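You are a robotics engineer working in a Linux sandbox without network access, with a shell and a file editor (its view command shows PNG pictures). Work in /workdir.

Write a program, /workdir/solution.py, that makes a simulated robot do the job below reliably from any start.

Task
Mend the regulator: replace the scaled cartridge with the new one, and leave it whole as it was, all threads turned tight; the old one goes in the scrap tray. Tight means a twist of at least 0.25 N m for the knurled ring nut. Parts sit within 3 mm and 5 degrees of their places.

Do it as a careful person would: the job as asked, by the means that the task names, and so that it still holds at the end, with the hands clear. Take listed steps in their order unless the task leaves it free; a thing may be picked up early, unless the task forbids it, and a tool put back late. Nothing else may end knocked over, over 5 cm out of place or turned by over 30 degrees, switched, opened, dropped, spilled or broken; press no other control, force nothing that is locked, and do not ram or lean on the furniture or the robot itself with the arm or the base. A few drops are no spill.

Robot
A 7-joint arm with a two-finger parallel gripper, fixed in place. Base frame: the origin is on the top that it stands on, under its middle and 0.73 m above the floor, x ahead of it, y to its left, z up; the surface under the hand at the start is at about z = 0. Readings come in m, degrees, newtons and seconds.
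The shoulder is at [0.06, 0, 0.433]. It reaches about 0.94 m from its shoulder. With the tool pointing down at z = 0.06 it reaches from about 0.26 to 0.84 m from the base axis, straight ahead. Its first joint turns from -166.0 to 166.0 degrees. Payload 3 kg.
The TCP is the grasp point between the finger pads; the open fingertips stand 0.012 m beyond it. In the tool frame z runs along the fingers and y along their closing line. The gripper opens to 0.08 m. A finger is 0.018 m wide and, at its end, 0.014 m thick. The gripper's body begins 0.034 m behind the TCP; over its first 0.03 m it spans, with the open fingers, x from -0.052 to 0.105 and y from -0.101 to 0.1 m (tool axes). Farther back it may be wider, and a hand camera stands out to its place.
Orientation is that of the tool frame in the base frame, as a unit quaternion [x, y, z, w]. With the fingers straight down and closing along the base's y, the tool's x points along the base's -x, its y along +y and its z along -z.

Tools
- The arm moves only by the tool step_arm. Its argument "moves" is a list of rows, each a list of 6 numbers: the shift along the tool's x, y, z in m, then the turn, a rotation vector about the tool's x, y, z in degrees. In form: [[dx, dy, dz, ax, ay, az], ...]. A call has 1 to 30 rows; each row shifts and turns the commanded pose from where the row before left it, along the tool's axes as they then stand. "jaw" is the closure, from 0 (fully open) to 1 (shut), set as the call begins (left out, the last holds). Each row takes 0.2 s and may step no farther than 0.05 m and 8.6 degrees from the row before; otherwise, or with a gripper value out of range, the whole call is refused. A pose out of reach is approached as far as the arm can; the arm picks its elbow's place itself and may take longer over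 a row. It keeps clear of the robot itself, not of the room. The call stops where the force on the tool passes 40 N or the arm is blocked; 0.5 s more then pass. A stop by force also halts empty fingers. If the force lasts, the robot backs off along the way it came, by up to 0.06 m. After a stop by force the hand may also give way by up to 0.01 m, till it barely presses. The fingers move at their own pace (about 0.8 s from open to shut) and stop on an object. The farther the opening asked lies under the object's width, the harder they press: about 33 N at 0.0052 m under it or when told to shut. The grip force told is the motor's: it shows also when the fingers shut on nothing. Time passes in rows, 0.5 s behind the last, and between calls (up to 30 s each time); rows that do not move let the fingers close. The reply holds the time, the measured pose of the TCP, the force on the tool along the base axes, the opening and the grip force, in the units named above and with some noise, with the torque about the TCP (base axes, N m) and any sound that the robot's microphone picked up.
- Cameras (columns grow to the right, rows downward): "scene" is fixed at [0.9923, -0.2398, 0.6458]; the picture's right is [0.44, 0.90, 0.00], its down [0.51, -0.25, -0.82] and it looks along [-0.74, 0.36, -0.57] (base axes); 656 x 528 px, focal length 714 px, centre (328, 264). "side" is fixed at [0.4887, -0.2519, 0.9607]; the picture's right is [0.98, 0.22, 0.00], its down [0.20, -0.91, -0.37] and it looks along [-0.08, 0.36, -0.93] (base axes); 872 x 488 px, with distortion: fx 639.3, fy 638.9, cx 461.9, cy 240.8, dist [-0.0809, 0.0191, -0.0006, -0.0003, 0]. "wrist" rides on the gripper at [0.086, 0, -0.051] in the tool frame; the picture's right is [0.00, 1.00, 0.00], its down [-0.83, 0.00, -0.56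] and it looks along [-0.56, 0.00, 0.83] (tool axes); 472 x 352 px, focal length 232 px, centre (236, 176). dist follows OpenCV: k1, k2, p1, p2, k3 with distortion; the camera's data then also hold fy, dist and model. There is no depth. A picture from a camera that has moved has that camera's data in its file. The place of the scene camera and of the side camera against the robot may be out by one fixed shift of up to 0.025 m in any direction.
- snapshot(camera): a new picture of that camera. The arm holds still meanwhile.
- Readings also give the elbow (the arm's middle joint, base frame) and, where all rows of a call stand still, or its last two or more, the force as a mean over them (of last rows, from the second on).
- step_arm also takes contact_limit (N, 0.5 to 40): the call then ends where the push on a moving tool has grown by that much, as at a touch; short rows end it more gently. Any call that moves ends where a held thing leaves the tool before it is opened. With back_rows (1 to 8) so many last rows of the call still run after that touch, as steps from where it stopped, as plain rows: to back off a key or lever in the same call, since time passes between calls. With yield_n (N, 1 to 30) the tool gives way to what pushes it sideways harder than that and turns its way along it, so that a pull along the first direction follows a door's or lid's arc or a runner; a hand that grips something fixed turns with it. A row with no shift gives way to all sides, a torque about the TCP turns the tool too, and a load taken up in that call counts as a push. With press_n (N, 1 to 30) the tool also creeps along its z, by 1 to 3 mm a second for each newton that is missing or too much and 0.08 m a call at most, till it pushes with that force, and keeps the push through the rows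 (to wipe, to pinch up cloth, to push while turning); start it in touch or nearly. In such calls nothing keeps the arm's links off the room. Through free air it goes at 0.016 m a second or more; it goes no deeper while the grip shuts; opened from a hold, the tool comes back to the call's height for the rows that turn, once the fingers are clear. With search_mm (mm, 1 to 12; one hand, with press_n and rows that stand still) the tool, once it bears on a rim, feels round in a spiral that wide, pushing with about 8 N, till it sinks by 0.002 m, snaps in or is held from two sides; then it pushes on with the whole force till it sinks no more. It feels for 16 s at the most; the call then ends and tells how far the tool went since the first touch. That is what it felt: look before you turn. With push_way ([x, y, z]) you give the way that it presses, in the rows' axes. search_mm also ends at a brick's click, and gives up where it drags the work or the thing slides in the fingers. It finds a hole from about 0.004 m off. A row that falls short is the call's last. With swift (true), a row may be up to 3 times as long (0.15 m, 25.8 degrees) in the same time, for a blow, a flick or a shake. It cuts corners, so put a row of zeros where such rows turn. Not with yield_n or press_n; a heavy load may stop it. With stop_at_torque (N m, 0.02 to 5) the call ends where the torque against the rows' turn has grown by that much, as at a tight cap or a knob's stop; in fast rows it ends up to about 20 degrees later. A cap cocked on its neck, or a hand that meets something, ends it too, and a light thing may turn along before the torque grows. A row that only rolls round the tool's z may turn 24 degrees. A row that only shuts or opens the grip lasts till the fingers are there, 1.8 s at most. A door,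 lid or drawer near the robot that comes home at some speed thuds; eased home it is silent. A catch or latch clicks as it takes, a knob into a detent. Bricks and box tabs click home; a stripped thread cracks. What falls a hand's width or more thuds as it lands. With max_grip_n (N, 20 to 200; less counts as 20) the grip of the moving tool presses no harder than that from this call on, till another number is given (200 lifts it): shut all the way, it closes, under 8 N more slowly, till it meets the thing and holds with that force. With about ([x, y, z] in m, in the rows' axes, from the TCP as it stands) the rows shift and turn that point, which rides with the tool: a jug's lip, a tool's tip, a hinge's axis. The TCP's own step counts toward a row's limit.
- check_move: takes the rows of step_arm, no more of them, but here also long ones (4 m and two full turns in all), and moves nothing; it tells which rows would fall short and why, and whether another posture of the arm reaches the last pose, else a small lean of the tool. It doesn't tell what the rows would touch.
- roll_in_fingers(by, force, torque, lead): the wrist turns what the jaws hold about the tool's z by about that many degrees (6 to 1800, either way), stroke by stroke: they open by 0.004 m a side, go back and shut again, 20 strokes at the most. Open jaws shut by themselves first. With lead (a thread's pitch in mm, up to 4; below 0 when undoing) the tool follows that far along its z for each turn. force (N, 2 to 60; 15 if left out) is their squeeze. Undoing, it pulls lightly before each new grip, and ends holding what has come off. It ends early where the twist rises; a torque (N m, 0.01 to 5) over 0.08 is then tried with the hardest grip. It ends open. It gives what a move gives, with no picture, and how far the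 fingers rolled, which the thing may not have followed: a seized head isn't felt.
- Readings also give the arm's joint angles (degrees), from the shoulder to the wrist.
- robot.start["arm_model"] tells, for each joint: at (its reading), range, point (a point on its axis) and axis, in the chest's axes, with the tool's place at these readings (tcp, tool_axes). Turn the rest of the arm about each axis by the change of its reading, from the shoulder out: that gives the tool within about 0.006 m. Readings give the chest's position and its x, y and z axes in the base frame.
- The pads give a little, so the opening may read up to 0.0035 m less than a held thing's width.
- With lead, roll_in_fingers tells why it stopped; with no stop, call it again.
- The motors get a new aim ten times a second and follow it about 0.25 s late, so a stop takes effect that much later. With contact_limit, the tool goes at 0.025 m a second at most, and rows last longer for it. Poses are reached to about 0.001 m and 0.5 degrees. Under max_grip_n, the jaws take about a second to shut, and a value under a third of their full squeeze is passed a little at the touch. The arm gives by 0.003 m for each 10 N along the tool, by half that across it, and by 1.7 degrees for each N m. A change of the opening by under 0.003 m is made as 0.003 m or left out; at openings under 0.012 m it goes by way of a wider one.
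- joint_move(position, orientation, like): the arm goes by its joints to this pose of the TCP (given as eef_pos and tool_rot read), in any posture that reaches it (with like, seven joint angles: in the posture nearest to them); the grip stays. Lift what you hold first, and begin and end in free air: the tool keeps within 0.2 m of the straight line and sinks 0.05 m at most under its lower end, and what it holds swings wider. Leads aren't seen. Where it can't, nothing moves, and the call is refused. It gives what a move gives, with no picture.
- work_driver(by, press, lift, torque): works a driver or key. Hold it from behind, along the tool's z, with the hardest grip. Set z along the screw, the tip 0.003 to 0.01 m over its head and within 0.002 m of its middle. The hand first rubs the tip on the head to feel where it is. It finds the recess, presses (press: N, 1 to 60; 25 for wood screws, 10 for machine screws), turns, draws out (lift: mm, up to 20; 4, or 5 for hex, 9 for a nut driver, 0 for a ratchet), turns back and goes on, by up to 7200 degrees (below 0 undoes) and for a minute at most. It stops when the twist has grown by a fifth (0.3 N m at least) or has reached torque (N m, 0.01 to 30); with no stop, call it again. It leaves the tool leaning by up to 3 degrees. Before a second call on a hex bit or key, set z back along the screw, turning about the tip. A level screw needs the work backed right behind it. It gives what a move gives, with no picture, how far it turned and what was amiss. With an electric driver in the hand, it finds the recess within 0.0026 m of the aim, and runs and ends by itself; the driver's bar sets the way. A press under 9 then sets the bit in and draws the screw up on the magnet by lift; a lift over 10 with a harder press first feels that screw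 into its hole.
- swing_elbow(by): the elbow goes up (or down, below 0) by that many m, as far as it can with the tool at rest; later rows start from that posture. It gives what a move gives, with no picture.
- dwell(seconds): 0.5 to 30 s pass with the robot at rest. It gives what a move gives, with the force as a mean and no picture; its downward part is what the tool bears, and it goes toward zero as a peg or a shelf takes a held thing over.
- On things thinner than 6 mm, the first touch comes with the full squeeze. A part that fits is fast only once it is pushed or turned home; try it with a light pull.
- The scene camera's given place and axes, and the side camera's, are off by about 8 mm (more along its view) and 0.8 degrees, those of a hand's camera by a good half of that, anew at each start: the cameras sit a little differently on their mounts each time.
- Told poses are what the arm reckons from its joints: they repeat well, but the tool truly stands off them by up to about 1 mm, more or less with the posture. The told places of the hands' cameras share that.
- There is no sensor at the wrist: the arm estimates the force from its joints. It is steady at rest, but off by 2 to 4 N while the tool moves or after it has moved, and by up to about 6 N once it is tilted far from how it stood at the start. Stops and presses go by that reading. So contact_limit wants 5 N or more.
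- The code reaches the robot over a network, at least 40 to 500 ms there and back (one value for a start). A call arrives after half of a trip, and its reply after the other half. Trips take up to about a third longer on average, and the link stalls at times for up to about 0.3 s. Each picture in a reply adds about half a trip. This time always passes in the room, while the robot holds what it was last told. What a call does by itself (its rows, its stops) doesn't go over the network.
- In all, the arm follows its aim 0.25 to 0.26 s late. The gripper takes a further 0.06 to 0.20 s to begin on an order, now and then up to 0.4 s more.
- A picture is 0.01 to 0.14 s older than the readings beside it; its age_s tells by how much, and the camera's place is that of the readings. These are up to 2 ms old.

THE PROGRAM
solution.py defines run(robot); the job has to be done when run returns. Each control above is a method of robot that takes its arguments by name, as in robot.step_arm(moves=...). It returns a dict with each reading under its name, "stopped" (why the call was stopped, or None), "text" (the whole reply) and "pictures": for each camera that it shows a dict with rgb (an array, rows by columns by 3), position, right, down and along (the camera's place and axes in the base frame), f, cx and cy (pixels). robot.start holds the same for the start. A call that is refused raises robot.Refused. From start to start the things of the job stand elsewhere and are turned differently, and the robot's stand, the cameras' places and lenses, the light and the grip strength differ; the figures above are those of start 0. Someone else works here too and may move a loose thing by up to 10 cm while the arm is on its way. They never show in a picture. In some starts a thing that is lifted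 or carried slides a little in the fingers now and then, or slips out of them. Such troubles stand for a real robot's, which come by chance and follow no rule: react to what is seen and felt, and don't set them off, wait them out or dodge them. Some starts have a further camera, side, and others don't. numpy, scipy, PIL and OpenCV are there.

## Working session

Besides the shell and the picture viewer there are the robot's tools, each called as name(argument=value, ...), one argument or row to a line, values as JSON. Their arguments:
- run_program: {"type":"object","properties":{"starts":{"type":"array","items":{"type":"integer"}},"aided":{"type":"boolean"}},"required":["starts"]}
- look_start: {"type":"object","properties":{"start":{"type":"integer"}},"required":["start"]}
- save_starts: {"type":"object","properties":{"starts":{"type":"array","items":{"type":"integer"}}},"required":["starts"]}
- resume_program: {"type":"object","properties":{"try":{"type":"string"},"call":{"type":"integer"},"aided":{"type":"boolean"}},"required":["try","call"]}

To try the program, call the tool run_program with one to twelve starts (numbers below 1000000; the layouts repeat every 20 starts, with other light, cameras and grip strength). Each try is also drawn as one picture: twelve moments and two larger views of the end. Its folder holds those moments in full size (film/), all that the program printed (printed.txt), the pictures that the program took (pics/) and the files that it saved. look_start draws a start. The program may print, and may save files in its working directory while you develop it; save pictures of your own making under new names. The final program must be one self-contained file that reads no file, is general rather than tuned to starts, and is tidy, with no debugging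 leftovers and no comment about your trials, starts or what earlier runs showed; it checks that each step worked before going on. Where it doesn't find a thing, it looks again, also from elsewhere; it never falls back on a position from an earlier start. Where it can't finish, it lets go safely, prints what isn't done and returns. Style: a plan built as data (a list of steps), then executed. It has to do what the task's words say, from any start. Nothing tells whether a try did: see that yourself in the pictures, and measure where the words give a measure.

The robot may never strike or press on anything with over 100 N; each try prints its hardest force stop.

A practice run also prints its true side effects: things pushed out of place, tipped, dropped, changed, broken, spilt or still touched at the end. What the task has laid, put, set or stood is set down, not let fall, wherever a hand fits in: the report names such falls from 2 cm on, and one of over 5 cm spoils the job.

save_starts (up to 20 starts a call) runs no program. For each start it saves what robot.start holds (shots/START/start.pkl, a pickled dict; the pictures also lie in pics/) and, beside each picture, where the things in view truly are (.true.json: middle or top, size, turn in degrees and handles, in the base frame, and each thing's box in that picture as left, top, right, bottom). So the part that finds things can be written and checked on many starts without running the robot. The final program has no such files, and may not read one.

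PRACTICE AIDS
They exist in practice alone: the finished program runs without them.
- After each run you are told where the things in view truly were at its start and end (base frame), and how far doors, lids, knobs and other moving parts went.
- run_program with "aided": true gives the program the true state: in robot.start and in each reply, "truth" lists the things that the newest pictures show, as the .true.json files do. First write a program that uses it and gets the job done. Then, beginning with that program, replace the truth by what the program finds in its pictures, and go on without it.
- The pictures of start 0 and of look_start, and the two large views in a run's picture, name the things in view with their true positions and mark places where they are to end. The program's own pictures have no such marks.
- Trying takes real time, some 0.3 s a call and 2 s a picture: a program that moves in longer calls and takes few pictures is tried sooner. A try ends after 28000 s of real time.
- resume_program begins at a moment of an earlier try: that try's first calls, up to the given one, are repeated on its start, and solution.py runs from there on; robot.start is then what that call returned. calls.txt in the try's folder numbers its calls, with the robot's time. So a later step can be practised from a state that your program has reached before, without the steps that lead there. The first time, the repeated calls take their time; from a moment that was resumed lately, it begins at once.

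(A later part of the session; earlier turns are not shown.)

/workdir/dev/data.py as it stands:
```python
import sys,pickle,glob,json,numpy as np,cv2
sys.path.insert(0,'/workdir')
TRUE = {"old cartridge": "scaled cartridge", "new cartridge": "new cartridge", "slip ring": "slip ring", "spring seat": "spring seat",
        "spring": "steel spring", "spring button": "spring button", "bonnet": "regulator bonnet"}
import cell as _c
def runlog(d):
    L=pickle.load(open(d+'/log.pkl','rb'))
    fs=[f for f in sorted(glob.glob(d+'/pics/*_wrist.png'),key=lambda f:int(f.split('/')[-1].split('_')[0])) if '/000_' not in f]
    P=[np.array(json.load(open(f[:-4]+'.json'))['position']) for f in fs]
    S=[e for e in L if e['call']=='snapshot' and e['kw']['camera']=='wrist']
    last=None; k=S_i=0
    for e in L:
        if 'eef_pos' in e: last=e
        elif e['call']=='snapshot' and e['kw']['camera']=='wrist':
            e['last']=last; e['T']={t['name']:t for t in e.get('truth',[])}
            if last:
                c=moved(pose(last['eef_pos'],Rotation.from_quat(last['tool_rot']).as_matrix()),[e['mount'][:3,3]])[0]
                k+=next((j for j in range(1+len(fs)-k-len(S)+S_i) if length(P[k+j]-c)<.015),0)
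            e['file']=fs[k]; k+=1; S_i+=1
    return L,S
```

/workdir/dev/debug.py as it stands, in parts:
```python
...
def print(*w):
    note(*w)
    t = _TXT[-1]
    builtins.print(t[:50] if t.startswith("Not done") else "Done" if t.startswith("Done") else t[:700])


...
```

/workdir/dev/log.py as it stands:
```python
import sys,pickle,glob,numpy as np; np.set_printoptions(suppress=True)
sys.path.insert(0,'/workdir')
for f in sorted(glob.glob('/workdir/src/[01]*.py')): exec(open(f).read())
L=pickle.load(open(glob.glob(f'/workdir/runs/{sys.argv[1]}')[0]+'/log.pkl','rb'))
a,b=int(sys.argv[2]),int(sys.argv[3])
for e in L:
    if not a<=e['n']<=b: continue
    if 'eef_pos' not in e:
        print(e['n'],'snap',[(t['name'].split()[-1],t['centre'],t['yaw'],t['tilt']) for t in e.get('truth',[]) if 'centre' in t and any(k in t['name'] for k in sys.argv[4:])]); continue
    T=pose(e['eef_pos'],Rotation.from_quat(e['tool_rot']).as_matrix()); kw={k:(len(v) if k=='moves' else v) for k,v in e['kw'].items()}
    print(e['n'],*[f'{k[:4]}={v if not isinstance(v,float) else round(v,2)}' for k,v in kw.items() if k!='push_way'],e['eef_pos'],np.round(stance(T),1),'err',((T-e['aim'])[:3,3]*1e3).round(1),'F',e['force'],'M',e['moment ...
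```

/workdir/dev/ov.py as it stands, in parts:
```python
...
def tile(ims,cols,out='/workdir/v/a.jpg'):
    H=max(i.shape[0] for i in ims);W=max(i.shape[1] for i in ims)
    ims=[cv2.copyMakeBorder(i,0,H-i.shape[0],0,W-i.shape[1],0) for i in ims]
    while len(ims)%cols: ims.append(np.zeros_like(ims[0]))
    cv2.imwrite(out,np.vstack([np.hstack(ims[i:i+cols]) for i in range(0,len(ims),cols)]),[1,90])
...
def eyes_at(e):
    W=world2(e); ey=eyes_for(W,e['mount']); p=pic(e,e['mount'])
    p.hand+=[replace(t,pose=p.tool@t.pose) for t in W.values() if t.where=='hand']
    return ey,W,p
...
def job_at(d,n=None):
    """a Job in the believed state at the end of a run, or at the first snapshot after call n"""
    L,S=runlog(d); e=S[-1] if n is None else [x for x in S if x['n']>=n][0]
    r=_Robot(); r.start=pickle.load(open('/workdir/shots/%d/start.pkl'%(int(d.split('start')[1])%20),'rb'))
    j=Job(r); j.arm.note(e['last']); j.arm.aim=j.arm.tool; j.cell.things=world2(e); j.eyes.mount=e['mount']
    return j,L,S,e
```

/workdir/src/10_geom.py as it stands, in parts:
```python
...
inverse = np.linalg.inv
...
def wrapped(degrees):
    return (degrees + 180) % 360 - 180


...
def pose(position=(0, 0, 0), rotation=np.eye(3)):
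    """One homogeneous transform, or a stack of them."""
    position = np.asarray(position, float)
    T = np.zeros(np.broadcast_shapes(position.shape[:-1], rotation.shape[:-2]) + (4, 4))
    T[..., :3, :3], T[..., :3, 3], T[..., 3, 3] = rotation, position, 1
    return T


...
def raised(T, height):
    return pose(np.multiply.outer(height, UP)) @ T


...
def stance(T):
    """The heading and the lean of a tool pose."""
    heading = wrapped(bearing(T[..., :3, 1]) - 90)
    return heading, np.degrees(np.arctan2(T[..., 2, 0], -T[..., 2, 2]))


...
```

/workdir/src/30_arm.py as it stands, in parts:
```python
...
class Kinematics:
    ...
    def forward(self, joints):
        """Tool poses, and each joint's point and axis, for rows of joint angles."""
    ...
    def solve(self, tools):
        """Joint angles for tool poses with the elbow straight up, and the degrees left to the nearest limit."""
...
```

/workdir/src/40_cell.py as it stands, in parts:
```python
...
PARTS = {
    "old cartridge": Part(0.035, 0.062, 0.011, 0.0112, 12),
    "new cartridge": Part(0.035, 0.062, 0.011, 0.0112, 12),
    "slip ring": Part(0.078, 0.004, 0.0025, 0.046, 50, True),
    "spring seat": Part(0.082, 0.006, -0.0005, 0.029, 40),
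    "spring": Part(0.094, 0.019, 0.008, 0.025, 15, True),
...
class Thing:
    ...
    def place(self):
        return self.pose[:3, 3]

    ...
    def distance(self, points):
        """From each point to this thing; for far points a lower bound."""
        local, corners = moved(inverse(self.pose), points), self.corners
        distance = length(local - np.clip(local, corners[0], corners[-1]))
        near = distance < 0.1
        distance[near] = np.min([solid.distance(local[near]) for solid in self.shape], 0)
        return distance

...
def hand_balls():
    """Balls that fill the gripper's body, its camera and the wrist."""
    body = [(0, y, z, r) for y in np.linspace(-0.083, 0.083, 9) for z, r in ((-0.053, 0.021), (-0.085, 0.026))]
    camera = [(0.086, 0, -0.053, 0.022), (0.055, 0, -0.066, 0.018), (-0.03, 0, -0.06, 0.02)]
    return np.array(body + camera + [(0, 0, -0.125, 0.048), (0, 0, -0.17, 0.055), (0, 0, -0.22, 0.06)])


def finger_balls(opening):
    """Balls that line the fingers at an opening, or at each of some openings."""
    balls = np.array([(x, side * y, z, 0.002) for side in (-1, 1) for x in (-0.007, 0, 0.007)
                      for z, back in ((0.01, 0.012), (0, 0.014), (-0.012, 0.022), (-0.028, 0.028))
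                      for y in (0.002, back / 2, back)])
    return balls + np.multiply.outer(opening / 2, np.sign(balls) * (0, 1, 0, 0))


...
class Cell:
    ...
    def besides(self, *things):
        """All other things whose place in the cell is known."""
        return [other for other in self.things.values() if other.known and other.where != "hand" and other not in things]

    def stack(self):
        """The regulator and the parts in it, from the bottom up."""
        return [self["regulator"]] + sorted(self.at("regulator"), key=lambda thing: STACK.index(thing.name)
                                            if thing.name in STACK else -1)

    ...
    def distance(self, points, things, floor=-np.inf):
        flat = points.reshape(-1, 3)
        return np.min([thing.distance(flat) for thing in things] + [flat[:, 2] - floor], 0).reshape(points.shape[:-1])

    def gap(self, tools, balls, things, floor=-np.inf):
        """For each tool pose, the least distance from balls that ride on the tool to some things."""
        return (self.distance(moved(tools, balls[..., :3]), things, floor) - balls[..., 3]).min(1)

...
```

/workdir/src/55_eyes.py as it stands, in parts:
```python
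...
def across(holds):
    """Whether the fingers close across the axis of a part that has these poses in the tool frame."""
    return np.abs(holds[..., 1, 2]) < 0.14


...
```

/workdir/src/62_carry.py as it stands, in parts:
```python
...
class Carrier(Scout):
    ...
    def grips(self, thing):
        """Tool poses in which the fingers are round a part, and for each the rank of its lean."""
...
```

```bash
cd /workdir && grep -E "grip spring |down spring |slide.*spring$|locate.* spring \[" runs/031_start11/log.txt | cut -c1-120 | head -44; python3 dev/log.py '031_start11' 196 215 spring | sed -E 's/posi=.*like=\[[^]]*\]/JM/; s/orie=\[[^]]*\]//' | cut -c1-170; grep -A30 "DROP" runs/031_start12/log.txt | cut -c1-130
```

```text
    93 grip spring button [-60.  -0.] 0.044  -> bench [0.48  0.224 0.001] tilt 0 cpu 0.6
    125 grip spring [120.  -0.] 0.043  -> bench [0.56  0.245 0.001] tilt 0 cpu 0.6
      129 locate True spring [0.7  2.05 1.  ] [499, 104, 95] tilt 0 off (1.0, 0)
      135 slide 0.0 spring
    157 grip spring [157.  -0.] 0.043  -> bench [0.578 0.237 0.012] tilt 81 cpu 0.7
      168 slide 0.0 spring
      172 slide 0.0 spring
    174 down spring bench [ 0.2  0.2 -1.7] 
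    194 grip spring [157.   8.] 0.043  -> bench [0.542 0.252 0.013] tilt 90 cpu 0.3
      205 slide 0.0 spring
      209 slide 0.0 spring
    211 down spring bench [ 0.5  0.1 -0. ] 
    231 grip spring [156.   8.] 0.043  -> bench [0.578 0.237 0.012] tilt 89 cpu 0.3
      242 slide 0.0 spring
      246 slide 0.0 spring
    248 down spring bench [ 0.3 -0.1 -0.1] 
    268 grip spring [156.  50.] 0.043  -> bench [0.543 0.252 0.013] tilt 88 cpu 0.4
      279 slide 0.0 spring
      283 slide 0.0 spring
    285 down spring bench [ 0.1 -0.  -0.6] 
    306 grip spring [157.   8.] 0.043  -> bench [0.542 0.252 0.013] tilt 88 cpu 0.3
      317 slide 0.0 spring
      321 slide 0.0 spring
    323 down spring bench [ 0.  -0.3 -0.8] 
    343 grip spring [157.   8.] 0.043  -> bench [0.542 0.252 0.013] tilt 90 cpu 0.3
      354 slide 0.0 spring
      358 slide 0.0 spring
    360 down spring bench [0.1 0.1 0.3] 
    380 grip spring [156.   8.] 0.043  -> bench [0.578 0.237 0.013] tilt 89 cpu 0.3
      391 slide 0.0 spring
      395 slide 0.0 spring
    397 down spring bench [-0.   0.  -0.4] 
    417 grip spring [158.   8.] 0.043  -> bench [0.542 0.252 0.012] tilt 85 cpu 0.3
      428 slide 0.0 spring
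    448 grip spring [160. -18.] 0.043  -> bench [ 0.601 -0.017  0.007] tilt 6 cpu 0.4
      459 slide 0.0 spring
      463 slide 0.0 spring
    465 down spring bench [ 0.4  0.3 -2.5] 
    485 grip spring seat [120.  -0.] 0.047  -> bench [0.56  0.245 0.001] tilt 0 cpu 0.5
    517 grip spring seat [-105.  -18.] 0.047  -> bench [ 0.398 -0.023  0.026] tilt 100 cpu 0.5
    534 down spring seat bench [ 0.1 -0.  -2. ] 
    554 grip spring seat [-104.   40.] 0.047  -> bench [0.567 0.249 0.015] tilt 90 cpu 0.3
    571 down spring seat bench [ 0.3  0.7 -0.2] 
    591 grip spring seat [ 31. -18.] 0.047  -> bench [ 0.4   -0.016  0.02 ] tilt 9 cpu 0.4
196 JM  [0.5585, 0.244, 0.1131] [156.8   8.2] err [-4.7  0.7 -0.2] F [1.2, -0.5, 0.0] M -0.17 0.0799 
197 move=1 [0.5588, 0.2438, 0.1056] [156.4   8.2] err [ 0.1 -0.3  0.1] F [1.0, 0.0, 1.3] M -0.17 0.0799 
198 move=1 jaw=0.46 [0.5586, 0.2437, 0.1055] [156.4   8.2] err [-0.1 -0.4  0. ] F [0.9, -0.1, 1.4] M -0.17 0.0428 
199 snap [('spring', [0.559, 0.244, 0.013], 67.0, 90), ('button', [0.467, 0.273, 0.009], 64.0, 0)]
200 move=2 [0.5592, 0.244, 0.0645] [156.4   8.2] err [ 0.5 -0.1 -0.1] F [0.9, -0.3, 0.9] M 0.0 0.0428 
201 move=9 cont=8 [0.5587, 0.2438, 0.0191] [156.4   8.2] err [-0.  -0.3 -0.5] F [0.5, -0.7, 1.3] M -0.08 0.0428 
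202 move=1 jaw=1.0 [0.5587, 0.2438, 0.0191] [156.4   8.2] err [-0.  -0.3 -0.5] F [0.5, -0.6, 1.4] M -0.08 0.0242 
203 snap [('spring', [0.559, 0.244, 0.013], 67.0, 90)]
204 move=16 cont=12.0 [0.5587, 0.2442, 0.0945] [156.4   8.2] err [-0.1  0.1 -0.4] F [1.8, -0.3, -0.9] M -0.13 0.0242 
205 snap [('spring', [0.559, 0.245, 0.088], 67.0, 90)]
206 move=1 [0.5581, 0.244, 0.1139] [156.4   8.1] err [-0.6 -0.1 -0.5] F [1.3, 0.3, -1.6] M -0.11 0.0242 
207 JM  [0.5601, 0.2449, 0.114] [156.4   8.2] err [ 1.4  0.8 -0.4] F [1.0, -0.2, -0.6] M -0.01 0.0242 
208 move=1 [0.56, 0.2448, 0.0944] [156.4   8.2] err [-0.   0.1 -0. ] F [0.2, 0.1, 0.7] M 0.04 0.0242 
209 snap [('spring', [0.56, 0.245, 0.088], 67.0, 90)]
210 move=1 [0.5598, 0.2445, 0.0944] [156.4   8.2] err [-0.2 -0.2 -0. ] F [0.1, 0.1, 0.5] M 0.02 0.0242 
211 move=17 cont=8 [0.5605, 0.2448, 0.0194] [156.4   8.2] err [0.5 0.1 5. ] F [0.9, -0.2, 0.7] M -0.18 0.0242 stopped in row 17: the force on the tool changed b
212 move=1 jaw=0.35 [0.5605, 0.2448, 0.0193] [156.4   8.2] err [ 0.5  0.1 -0.1] F [1.3, -0.1, 0.1] M -0.18 0.0522 
213 move=6 [0.5598, 0.2444, 0.1051] [156.4   8.2] err [-0.2 -0.3 -0.5] F [1.0, 0.6, -1.0] M -0.1 0.0522 
214 snap [('spring', [0.565, 0.255, 0.013], -113.0, 90), ('button', [0.467, 0.273, 0.009], 64.0, 0)]
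215 move=5 cont=16 [0.5602, 0.2446, 0.1252] [156.4   8.2] err [ 0.2 -0.1 -0.4] F [1.7, -0.9, -0.8] M -0.13 0.0522 
   83 DROP bonnet 0.1
   85 ('bonnet', 'bench') dropped
      93 search 2 False bonnet [ 0.19 -1.98  0.59] [43, -450, 1] tilt 0 BAD (101.5, 149) cpu 104
      97 search 2 False bonnet [ 0.14 -1.92  0.62] [43, -450, 1] tilt 0 BAD (101.5, 149) cpu 115
      101 search 2 False bonnet [ 0.1 -2.5  0.9] [43, -450, 1] tilt 0 BAD (101.5, 149) cpu 75
      105 search 2 True bonnet [0.96 2.07 0.38] [-50, -459, 6] tilt 10 BAD (14.1, 139) cpu 8
      116 search 3 False bonnet [ 0.13 -0.57  1.  ] [-50, -459, 6] tilt 10 BAD (14.1, 139) cpu 46
      120 search 2 True bonnet [0.67 1.49 0.49] [-54, -460, 7] tilt 14 BAD (12.0, 135) cpu 16
      131 search 3 False bonnet [ 0.17 -0.33  1.  ] [-54, -460, 7] tilt 14 BAD (12.0, 135) cpu 46
      135 search 2 True bonnet [0.52 0.81 0.79] [-77, -465, 65] tilt 151 BAD (5.8, 2) cpu 14
      145 search 3 False bonnet [ 0.13 -0.42  1.  ] [-77, -465, 65] tilt 151 BAD (5.8, 2) cpu 44
      150 search 2 False bonnet [ 0.11 -2.3   0.33] [-77, -465, 65] tilt 151 BAD (5.8, 2) cpu 74
move bonnet bench call 150 t 544 cpu 549 [-69, 10, 1, 148, 0, 22, -42]
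Stopped: the bonnet is nowhere to be seen.
Not done: move bonnet bench; move spring button bench; move spring bench; move spring seat bench; move slip ring bench; move old c
   twists searches 0
```

```bash
cd /workdir && cat > /tmp/a.py <<'E'
exec(open('/workdir/dev/ov.py').read())
L,S=runlog('/workdir/runs/031_start12')
ims=[]
for e in [e for e in S if e['n']>85][:3]:
    ey,W,p=eyes_at(e); ims.append(np.clip(p.rgb[...,::-1]*230/np.percentile(p.rgb,98),0,255).astype(np.uint8))
print(e['T'].get('regulator bonnet'),e['T'].get('knurled ring nut'),e['T'].get('steel spring'))
L,S=runlog('/workdir/runs/031_start13')
for e in S[-3:]:
    ey,W,p=eyes_at(e); ims.append(np.clip(p.rgb[...,::-1]*230/np.percentile(p.rgb,98),0,255).astype(np.uint8))
tile(ims,3)
E
OMP_NUM_THREADS=1 python3 /tmp/a.py
```

```text
{'name': 'regulator bonnet', 'centre': [-0.058, -0.461, 0.036], 'size': [0.047, 0.047, 0.074], 'yaw': -92.0, 'tilt': 149, 'foot_top_z': [-0.01, 0.081]} {'name': 'knurled ring nut', 'centre': [-0.053, -0.462, 0.017], 'size': [0.056, 0.056, 0.033], 'yaw': 157.0, 'tilt': 180, 'foot_top_z': [0.0, 0.033]} {'name': 'steel spring', 'centre': [0.045, -0.45, 0.118], 'size': [0.025, 0.025, 0.04], 'yaw': -90.0, 'tilt': 32, 'foot_top_z': [0.094, 0.142]}
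```

View /workdir/v/a.jpg

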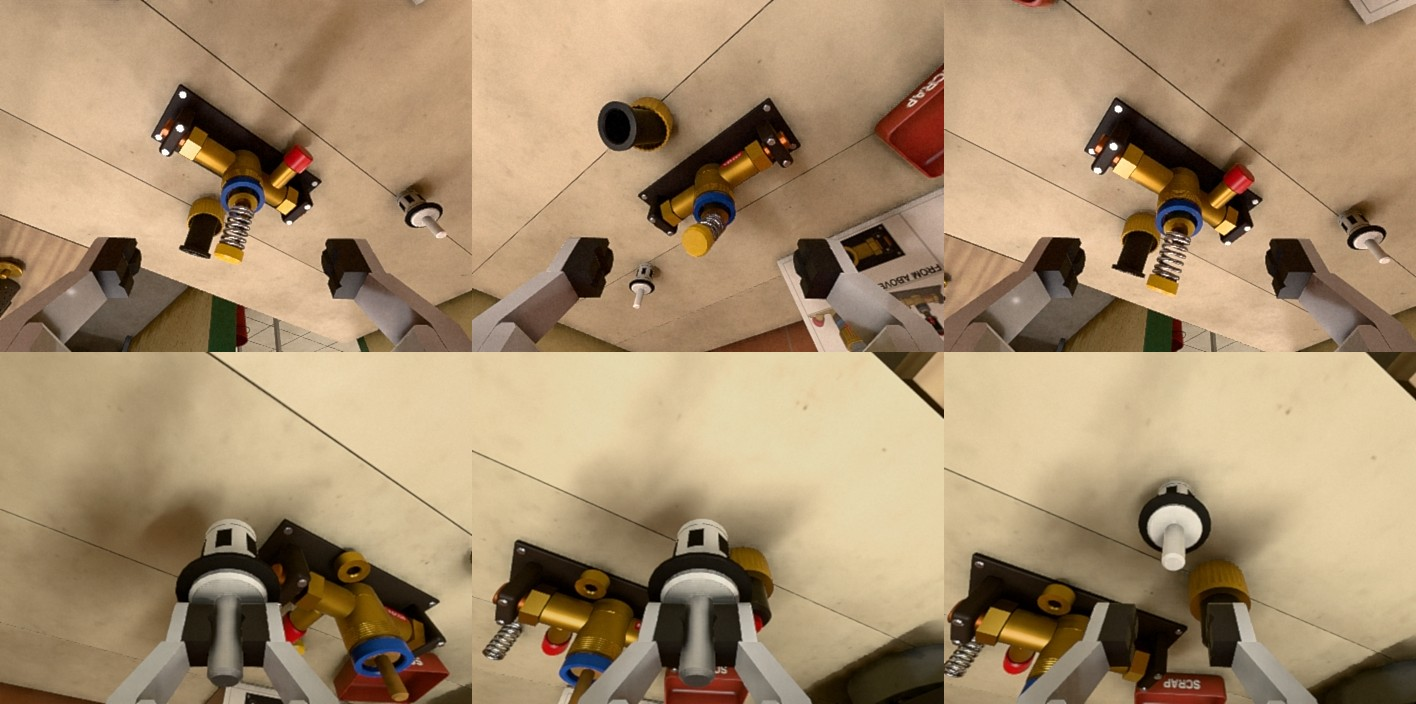

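```bash
cd /workdir && cat > /tmp/a.py <<'E'
exec(open('/workdir/dev/ov.py').read())
def parts(j,tools,t,op):
    c=j.cell; joints,margin=c.kinematics.solve(tools); pts=c.kinematics.forward(joints)[1]; th=c.besides(t)
    fore=c.distance(np.linspace(pts[:,5],pts[:,3],6,axis=1),th,c.floor).min(1)-.075
    firm=[x for x in th if x in c.stack() or x.name=='tray']
    return (np.array([margin*1.4e-3,fore,c.gap(tools,hand_balls(),th),c.gap(tools,hand_balls(),[c['stand']],c.floor),c.gap(tools,finger_balls(op),[x for x in th if x not in firm]),c.gap(raised(tools,.002),finger_balls(op),firm,c.floor)]).T*1e3).round()
for d,n,name in (('031_start11',199,'spring'),('031_start13',None,'spring seat')):
    j,L,S,e=job_at('/workdir/runs/'+d,n); t=j.cell[name]
    g,r=j.grips(t); H=inverse(g)@t.pose; h,l=stance(g)
    m=across(H)&((np.abs(l+18)<1)|(l>45)) if name=='spring' else (np.abs(np.abs(wrapped(h))-90)<25)
    P=parts(j,g[m],t,PARTS[name].width+.009)
    print(d,t.place.round(3),t.pose[:3,2].round(2))
    for a,b,p in zip(h[m],l[m],P):
        if name=='spring' or np.sort(p)[1]>0: print(round(a),round(b),p)
E
OMP_NUM_THREADS=1 python3 /tmp/a.py
```

```text
031_start11 [0.541 0.252 0.012] [ 0.92 -0.4   0.01]
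157 -18 [63. 76.  3. 22. 71.  8.]
157 50 [11. 30.  8. 16. 57.  9.]
157 62 [29. 41. -2.  1. 54.  9.]
-23 -18 [-5. 57.  6. 22. 71.  8.]
-23 50 [46. 72. -4. 16. 69.  9.]
-23 62 [ 32.  44. -12.   1.  69.   9.]
031_start13 [0.531 0.022 0.024] [ 0.  0. -1.]
-105 30 [ 9. 65.  6. 43. 85. -2.]
-105 40 [22. 72. 13. 33. 81. -2.]
-105 50 [37. 77.  9. 22. 79. -2.]
-90 0 [33. 51. -9. 55. 88.  1.]
-90 8 [ 7. 53. -3. 56. 86.  1.]
-90 15 [ 9. 59.  1. 56. 84.  0.]
-90 22 [15. 63.  5. 50. 81. -1.]
-90 30 [25. 68.  7. 43. 79. -1.]
-90 40 [39. 76.  6. 33. 77. -2.]
-90 50 [54. 75. 12. 22. 75. -2.]
-75 50 [68. 77. 10. 22. 76. -2.]
-75 62 [60. 54. 12.  7. 75. -2.]
90 0 [ 33.  51. -12.  55.  88.   1.]
90 -10 [ 7. 55. -8. 40. 85.  1.]
```

```bash
cd /workdir && ls && wc -l src/* && cat dev/build.sh && cat src/00_head* src/10_geom* src/20_shapes* src/30_arm*
```

```text
__pycache__
ba.py
bak
cell.py
dev
lib_motion.py
mont.py
pics
runs
shots
solution.py
src
start0
v
   35 src/00_head.py
   69 src/10_geom.py
  144 src/20_shapes.py
  132 src/30_arm.py
  208 src/40_cell.py
  237 src/50_picture.py
  165 src/52_search.py
  117 src/55_eyes.py
  144 src/60_hand.py
  219 src/62_carry.py
  250 src/64_job.py
   36 src/70_plan.py
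 1756 total
#!/bin/bash
# build.sh [extra dev files...]
cd /workdir; cat src/*.py "$@" > solution.py; python3 -m py_compile solution.py
"""Mend the pressure regulator: swap its scaled cartridge for the new one.

The job is the list PLAN at the end of this file. The things are found by fitting their known
shapes to the wrist camera's pictures. Lengths are in metres and angles in degrees, unless said otherwise.
"""
from contextlib import suppress
from dataclasses import dataclass, replace

import cv2
import numpy as np
from scipy.spatial.transform import Rotation


class Trouble(Exception):
    """A step cannot be finished."""


class Setback(Trouble):
    """Something went amiss that a fresh look and another try may mend."""


class Stuck(Setback):
    """A gripped part is held fast where it is."""


class Cramped(Trouble):
    """The hand has no room at a part."""


class Missing(Trouble):
    """A thing is nowhere to be seen."""


# ---------------------------------------------------------------- geometry

MM = 0.001
UP = np.array([0.0, 0.0, 1.0])
inverse = np.linalg.inv


def length(v):
    return np.linalg.norm(v, axis=-1)


def unit(v):
    return v / np.maximum(length(v), 1e-12)[..., None]


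def wrapped(degrees):
    return (degrees + 180) % 360 - 180


def bearing(v):
    return np.degrees(np.arctan2(v[..., 1], v[..., 0]))


def pose(position=(0, 0, 0), rotation=np.eye(3)):
    """One homogeneous transform, or a stack of them."""
    position = np.asarray(position, float)
    T = np.zeros(np.broadcast_shapes(position.shape[:-1], rotation.shape[:-2]) + (4, 4))
    T[..., :3, :3], T[..., :3, 3], T[..., 3, 3] = rotation, position, 1
    return T


def turned(axis, degrees):
    vector = np.multiply.outer(np.radians(degrees), np.eye(3)["xyz".index(axis)])
    return pose(rotation=Rotation.from_rotvec(vector).as_matrix())


def nudge(twist):
    """The transform of a shift and a rotation vector in radians."""
    return pose(twist[:3], Rotation.from_rotvec(twist[3:]).as_matrix())


def moved(T, points):
    return np.asarray(points) @ np.swapaxes(T[..., :3, :3], -1, -2) + T[..., None, :3, 3]


def raised(T, height):
    return pose(np.multiply.outer(height, UP)) @ T


def tilt(T):
    return np.degrees(np.arccos(np.clip(T[..., 2, 2], -1, 1)))


def pointing(heading, lean=0.0):
    """The tool pointing down, its camera looking along heading and swung upward by lean."""
    return turned("z", heading) @ turned("y", 180 + np.asarray(lean))


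def stance(T):
    """The heading and the lean of a tool pose."""
    heading = wrapped(bearing(T[..., :3, 1]) - 90)
    return heading, np.degrees(np.arctan2(T[..., 2, 0], -T[..., 2, 2]))


def grid(*axes):
    return np.stack(np.meshgrid(*axes, indexing="ij"), -1).reshape(-1, len(axes))


CIRCLE = turned("z", np.arange(0, 360, 22.5))[:, :3, 0]


# ---------------------------------------------------------------- shapes

BENCH, BLACK, WHITE, GREY, BRASS, YELLOW, RED, RUST, BLUE, STEEL, BROWN, VAGUE = range(12)


class Cone:
    """The surface that the line from (r0, z0) to (r1, z1) sweeps round the z axis of frame."""

    def __init__(self, start, end, colour, frame):
        self.start, self.step = np.array(start), np.subtract(end, start)
        self.colour, self.inward, self.facing = colour, inverse(frame), round(bearing(self.step)) % 360
        self.radius = max(start[0], end[0])
        self.low, self.high = sorted((start[1], end[1]))
        self.points = moved(frame, np.vstack([CIRCLE * r + z * UP for r, z in (start, end)]))

    def hit(self, origin, rays):
        o, d = moved(self.inward, origin[None])[0], rays @ self.inward[:3, :3].T
        b, a = unit(self.step) * (-1, 1)
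        w0, w1 = a * self.start[0] + b * (self.start[1] - o[2]), -b * d[:, 2]
        A, B, C = d[:, 0] ** 2 + d[:, 1] ** 2, d[:, :2] @ o[:2], o[:2] @ o[:2]
        square = a * a * (B * B - A * C) + A * w0 * w0 - 2 * B * w0 * w1 + C * w1 * w1
        root = a * np.sqrt(np.maximum(square, 0)) * np.array([[-1], [1]])
        t = (w0 * w1 - a * a * B + root) / (a * a * A - w1 * w1 + 1e-15)
        r = np.sqrt(np.maximum(A * t * t + 2 * B * t + C, 0)) - self.start[0]
        z = o[2] + t * d[:, 2] - self.start[1]
        along = (r * self.step[0] + z * self.step[1]) / (self.step @ self.step)
        on = (square >= 0) & (t > 0) & (along >= 0) & (along <= 1) & (np.abs(a * r + b * z) < 1e-5)
        return np.where(on, t, np.inf).min(0)

    def distance(self, points):
        p = moved(self.inward, points)
        return np.hypot(np.maximum(length(p[:, :2]) - self.radius, 0),
                        p[:, 2] - np.clip(p[:, 2], self.low, self.high))


class Box:
    """A block between two corners, given in mm in the axes of frame."""

    def __init__(self, corner, opposite, colour, frame=pose()):
        self.low, self.high = np.sort([corner, opposite], 0) * MM
        self.colour, self.inward, self.facing = colour, inverse(frame), 0
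        self.points = moved(frame, grid(*zip(self.low, self.high)))

    def hit(self, origin, rays):
        o, d = moved(self.inward, origin[None])[0], rays @ self.inward[:3, :3].T + 1e-12
        one, other = (self.low - o) / d, (self.high - o) / d
        near, far = np.minimum(one, other).max(1), np.maximum(one, other).min(1)
        return np.where((near < far) & (near > 0), near, np.inf)

    def distance(self, points):
        p = moved(self.inward, points)
        return length(p - np.clip(p, self.low, self.high))


def lathe(*profile, frame=pose()):
    """Cones through the points (r, z, colour up to this point) of a profile in mm."""
    return [Cone(np.multiply(a[:2], MM), np.multiply(b[:2], MM), b[2], frame)
            for a, b in zip(profile, profile[1:])]


def rod(radius, low, high, colour, frame=pose()):
    return lathe((0, low), (radius, low, colour), (radius, high, colour), (0, high, colour), frame=frame)


def cartridge_shape(body, flange):
    return lathe((0, 0.5), (14.5, 0.5, body), (14.5, 9, body), (14.5, 24, VAGUE), (14.5, 39.3, body), (22.9, 39.3, flange),
                 (22.9, 42, flange), (16.3, 42, flange), (16.3, 45.6, body), (15.3, 46.6, body), (5.9, 46.6, body),
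                 (5.9, 74.3, body), (4.9, 75.3, body), (0, 75.3, body))


def bonnet_shape(nut, foot=0):
    """The bonnet with the ring nut round it, the nut's foot so many mm over its own."""
    return (lathe((16, 0), (23.5, 0, BLACK), (23.5, 5, BLACK), (18.4, 5, BLACK), (18.2, 61.5, BLACK), (14.8, 65.3, BLACK),
                  (8.9, 65.3, BLACK), (8.9, 71.2, RED), (7.9, 72.2, RED), (0, 72.2, RED), frame=pose(foot * MM * UP))
            + lathe((25, 0), (27.2, 0, BRASS), (27.2, 33, BRASS), (19.1, 33, BRASS), (19.1, 28, VAGUE),
                    frame=pose((foot + nut) * MM * UP)))


def regulator_shape():
    pipe, branch = pose((0, 0, 0.0338)) @ turned("y", 90), pose((0.0417, 0, 0.0338)) @ turned("x", -90)
    shape = [Box((-113.3, -39.1, 0), (113.3, 39.1, 5), BLACK)]
    shape += rod(15.5, -62, 62, BRASS, pipe) + rod(10.7, 0, 45.7, BRASS, branch) + rod(13, 45.7, 66.7, RED, branch)
    shape += lathe((0, 13), (21.5, 13, BRASS), (21.5, 55, BRASS), (24, 55, BRASS), (24, 72, BRASS), (15, 72, BRASS),
                   (15, 35, VAGUE), (0, 35, VAGUE))
    for side in (-1, 1):
        shape += rod(20, 58 * side, 80 * side, VAGUE, pipe) + rod(12, 79 * side, 104 * side, VAGUE, pipe)
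        shape += [Box((84 * side, -22.8, 4), (97.2 * side, 22.8, 49.7), BLACK)]
    return shape


def tray_shape():
    shape = [Box((-63, -43, 0), (63, 43, 4), RUST), Box((-54, -52, 0), (54, 52, 4), RUST)]
    for side in (-1, 1):
        shape += [Box((62 * side, -46, 3), (65.7 * side, 46, 28), RUST), Box((-57, 51 * side, 3), (57, 54.8 * side, 28), RUST)]
        shape += rod(7, 3, 28, RUST, pose((0.057, 0.046 * side, 0))) + rod(7, 3, 28, RUST, pose((-0.057, 0.046 * side, 0)))
    return shape


def leaflet_shape():
    """A leaning board. Its origin lies under the drawing of the regulator from above."""
    board = pose((-0.101, -0.019, 0)) @ turned("x", 60)
    return [Box(*corners, colour, board) for *corners, colour in (
        ((-210, 0, -3), (210, 305, 0), WHITE), ((-202, 84, 0), (202, 298, 0.1), VAGUE),
        ((-152, 14, 0), (-48, 84, 0.1), VAGUE), ((28, 13, 0), (174, 63, 0.1), BLACK),
        ((50, 26, 0), (152, 49, 0.2), BRASS), ((83, 20, 0), (119, 56, 0.3), VAGUE),
        ((120, 49, 0), (135, 66, 0.2), BRASS), ((119, 66, 0), (136, 81, 0.2), RED))]


def finger_shape(opening):
    """What the wrist camera sees of the fingers, in the tool frame."""
    shape, gap = [], opening / MM / 2
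    for side in (-1, 1):
        shape += [Box((-10, (gap - 0.3) * side, -12), (10, (gap + 16) * side, 13), VAGUE),
                  Box((-11, (gap + 3) * side, -50), (11, (gap + 30) * side, -4), VAGUE)]
    return shape


SHAPES = {
    "stand": [Box((-216, -115, 0), (148, 228, 100), VAGUE)] + rod(95, 0, 430, VAGUE, pose((0.04, 0, 0))),
    "walls": [Box((-850, 490, 0), (690, 590, 1000), VAGUE), Box((590, -400, 0), (690, 490, 1000), VAGUE),
              Box((-850, -400, 0), (-750, 490, 1000), VAGUE)],
    "regulator": regulator_shape(),
    "tray": tray_shape(),
    "leaflet": leaflet_shape(),
    "old cartridge": cartridge_shape(BROWN, GREY),
    "new cartridge": cartridge_shape(WHITE, BLACK),
    "slip ring": lathe((17.8, 0), (23.2, 0, BLUE), (23.2, 8.2, BLUE), (17.8, 8.2, BLUE), (17.8, 0, BLUE)),
    "spring seat": lathe((6, 0), (14.8, 0, BRASS), (14.8, 11.3, BRASS), (8.6, 11.3, BRASS), (8.6, 16.2, BRASS),
                         (6, 16.2, BRASS), (6, 0, BRASS)),
    "spring": lathe((9, 1.5), (12.1, 1.5, STEEL), (12.1, 37, STEEL), (9, 37, STEEL), (9, 1.5, STEEL)),
    "spring button": lathe((0, 0.5), (8.6, 0.5, YELLOW), (8.6, 5.6, YELLOW), (13.2, 5.6, YELLOW), (13.2, 14.2, YELLOW),
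                           (11.2, 15.8, YELLOW), (0, 15.8, YELLOW)),
    "bonnet": bonnet_shape(-23),
}
CREASED = ("slip ring", "spring seat", "spring button")  # these show where their faces meet
WHOLE = SHAPES["regulator"] + bonnet_shape(-23, 87)
NUT_LOOSE = {"regulator": bonnet_shape(-17), "bench": bonnet_shape(0), "astray": bonnet_shape(12)}


def shape_at(name, where):
    """A part's shape where it rests: the loose ring nut rides up on the bonnet."""
    return NUT_LOOSE.get(where, SHAPES[name]) if name == "bonnet" else SHAPES[name]


# ---------------------------------------------------------------- the arm

FULL_OPENING = 0.08
STILL = [0.0] * 6
TOUCH = 8  # newtons


class Kinematics:
    """The arm's chain, solved for many poses at once."""

    def __init__(self, start):
        model, chest = start["arm_model"], np.array(start["chest position"])
        self.home = np.array(model["at"])
        self.low, self.high = np.array(model["range"]).T
        self.points = np.array(model["point"]) + chest
        self.axes = unit(np.array(model["axis"], float))
        self.tool = pose(np.array(model["tcp"]) + chest,
                         Rotation.from_matrix(np.array(model["tool_axes"]).T).as_matrix())
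        self.pivot = self.points[1] * (1, 1, 0)

    def forward(self, joints):
        """Tool poses, and each joint's point and axis, for rows of joint angles."""
        T = np.tile(np.eye(4), (len(joints), 1, 1))
        points, axes = [], []
        for point, axis, angles in zip(self.points, self.axes, np.radians(joints - self.home).T):
            points.append(T[:, :3, :3] @ point + T[:, :3, 3])
            axes.append(T[:, :3, :3] @ axis)
            R = Rotation.from_rotvec(np.outer(angles, axis)).as_matrix()
            T = T @ pose(point - R @ point, R)
        return T @ self.tool, np.stack(points, 1), np.stack(axes, 1)

    def solve(self, tools):
        """Joint angles for tool poses with the elbow straight up, and the degrees left to the nearest limit."""
        joints, free = np.tile([0.0, 25, 0, 125, 0, 40, 0], (len(tools), 1)), [0, 1, 3, 4, 5, 6]
        middle = (self.low[6] + self.high[6]) / 2
        joints[:, 0] = bearing(tools[:, :3, 3] - 0.21 * tools[:, :3, 2] - self.pivot)
        joints[:, 6] = middle + wrapped(bearing(tools[:, :3, 3] - self.pivot) - stance(tools)[0] - middle)
        for _ in range(20):
            T, points, axes = self.forward(joints)
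            turn = Rotation.from_matrix(tools[:, :3, :3] @ T[:, :3, :3].transpose(0, 2, 1))
            error = np.hstack([tools[:, :3, 3] - T[:, :3, 3], 0.3 * turn.as_rotvec()])
            J = np.concatenate([np.cross(axes, T[:, None, :3, 3] - points), 0.3 * axes], 2)[:, free]
            step = np.linalg.solve(J @ J.transpose(0, 2, 1) + 2e-4 * np.eye(6), J @ error[..., None])[..., 0]
            joints[:, free] += np.degrees(step * 0.3 / np.maximum(np.abs(step).max(1, keepdims=True), 0.3))
        # A straight elbow is singular; so is a straight wrist, unless it bends in the arm's plane.
        margin = np.min([np.minimum(joints - self.low, self.high - joints).min(1), joints[:, 3] - 35,
                         20 + np.maximum(joints[:, 5], 0) - np.abs(joints[:, 4]) / 2], 0)
        return joints, np.where(np.abs(error).max(1) < 0.002, margin, -90.0)


def line(start, goal, stride):
    """Poses along the straight line from one pose to another."""
    shift = goal[:3, 3] - start[:3, 3]
    twist = Rotation.from_matrix(start[:3, :3].T @ goal[:3, :3]).as_rotvec()
    count = int(max(length(shift) / stride, np.degrees(length(twist)) / 7.5)) + 1
    return [pose(shift * s) @ start @ nudge(np.r_[0, 0, 0, twist * s]) for s in np.arange(1, count + 1) / count]


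class Arm:
    """Turns poses in the base frame into the robot's calls."""

    def __init__(self, robot):
        self.robot, self.kinematics = robot, Kinematics(robot.start)
        self.load = None  # the width of what the fingers carry
        self.note(robot.start)
        self.aim = self.tool

    def note(self, reply):
        """Takes over the readings of a reply. Tells why its call stopped short, or None."""
        self.reply, self.opening, self.joints = reply, reply["opening"], np.array(reply["joint angles"])
        self.tool = pose(reply["eef_pos"], Rotation.from_quat(reply["tool_rot"]).as_matrix())
        stop = reply.get("stopped") or ("out of reach" if "out of reach" in reply.get("text", "") else None)
        if stop and "row's line" not in stop:
            self.aim = self.tool
        if self.load and ("left the tool" in (stop or "") or self.opening < self.load - 0.004):
            self.load = None
            raise Setback("the part slipped out of the fingers")
        return stop

    def row(self, goal):
        step = inverse(self.aim) @ goal
        shift = step[:3, 3].round(4)
        turn = np.degrees(Rotation.from_matrix(step[:3, :3]).as_rotvec()).round(1)
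        self.aim = self.aim @ nudge(np.r_[shift, np.radians(turn)])
        return [float(x) for x in (*shift, *turn)]

    def follow(self, poses, **options):
        """Goes through the poses. Tells why it stopped short, or None."""
        for first in range(0, len(poses), 30):
            start = self.aim
            stop = self.note(self.robot.step_arm(moves=[self.row(T) for T in poses[first:first + 30]], **options))
            if stop:
                way = unit(self.aim[:3, 3] - start[:3, 3])
                self.aim = pose(way * (way @ (self.tool[:3, 3] - self.aim[:3, 3]))) @ self.aim
                return stop
        return None

    def move(self, goal, stride=0.03, **options):
        return self.follow(line(self.aim, goal, stride), **options)

    def cross(self, goal, joints, halvings=2):
        """Turns the joints evenly to the angles that put the tool at a pose. Tells why it stopped short, or None."""
        try:
            reply = self.robot.joint_move(position=goal[:3, 3].tolist(), like=joints.tolist(),
                                          orientation=Rotation.from_matrix(goal[:3, :3]).as_quat().tolist())
        except self.robot.Refused as refusal:
            if not halvings:
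                return str(refusal)
            middle = (self.joints + joints) / 2
            return (self.cross(self.kinematics.forward(middle[None])[0][0], middle, halvings - 1)
                    or self.cross(goal, joints, halvings - 1))
        self.aim = goal
        return self.note(reply)

    def feel(self, goal, force=TOUCH, slack=0.002):
        """Creeps toward a pose and tells whether the hand met something.

        The force is only estimated, so a stop farther than slack from the goal has to come twice at one place."""
        for _ in range(5):
            before = self.tool[:3, 3]
            if not self.move(goal, 0.005, contact_limit=force):
                return False
            if length(goal[:3, 3] - self.tool[:3, 3]) < slack or length(self.tool[:3, 3] - before) < 0.0015:
                break
        return True

    def set_jaws(self, opening, **options):
        self.load = None
        self.note(self.robot.step_arm(moves=[STILL], jaw=float(np.clip(1 - opening / FULL_OPENING, 0, 1)), **options))
        return self.opening
```

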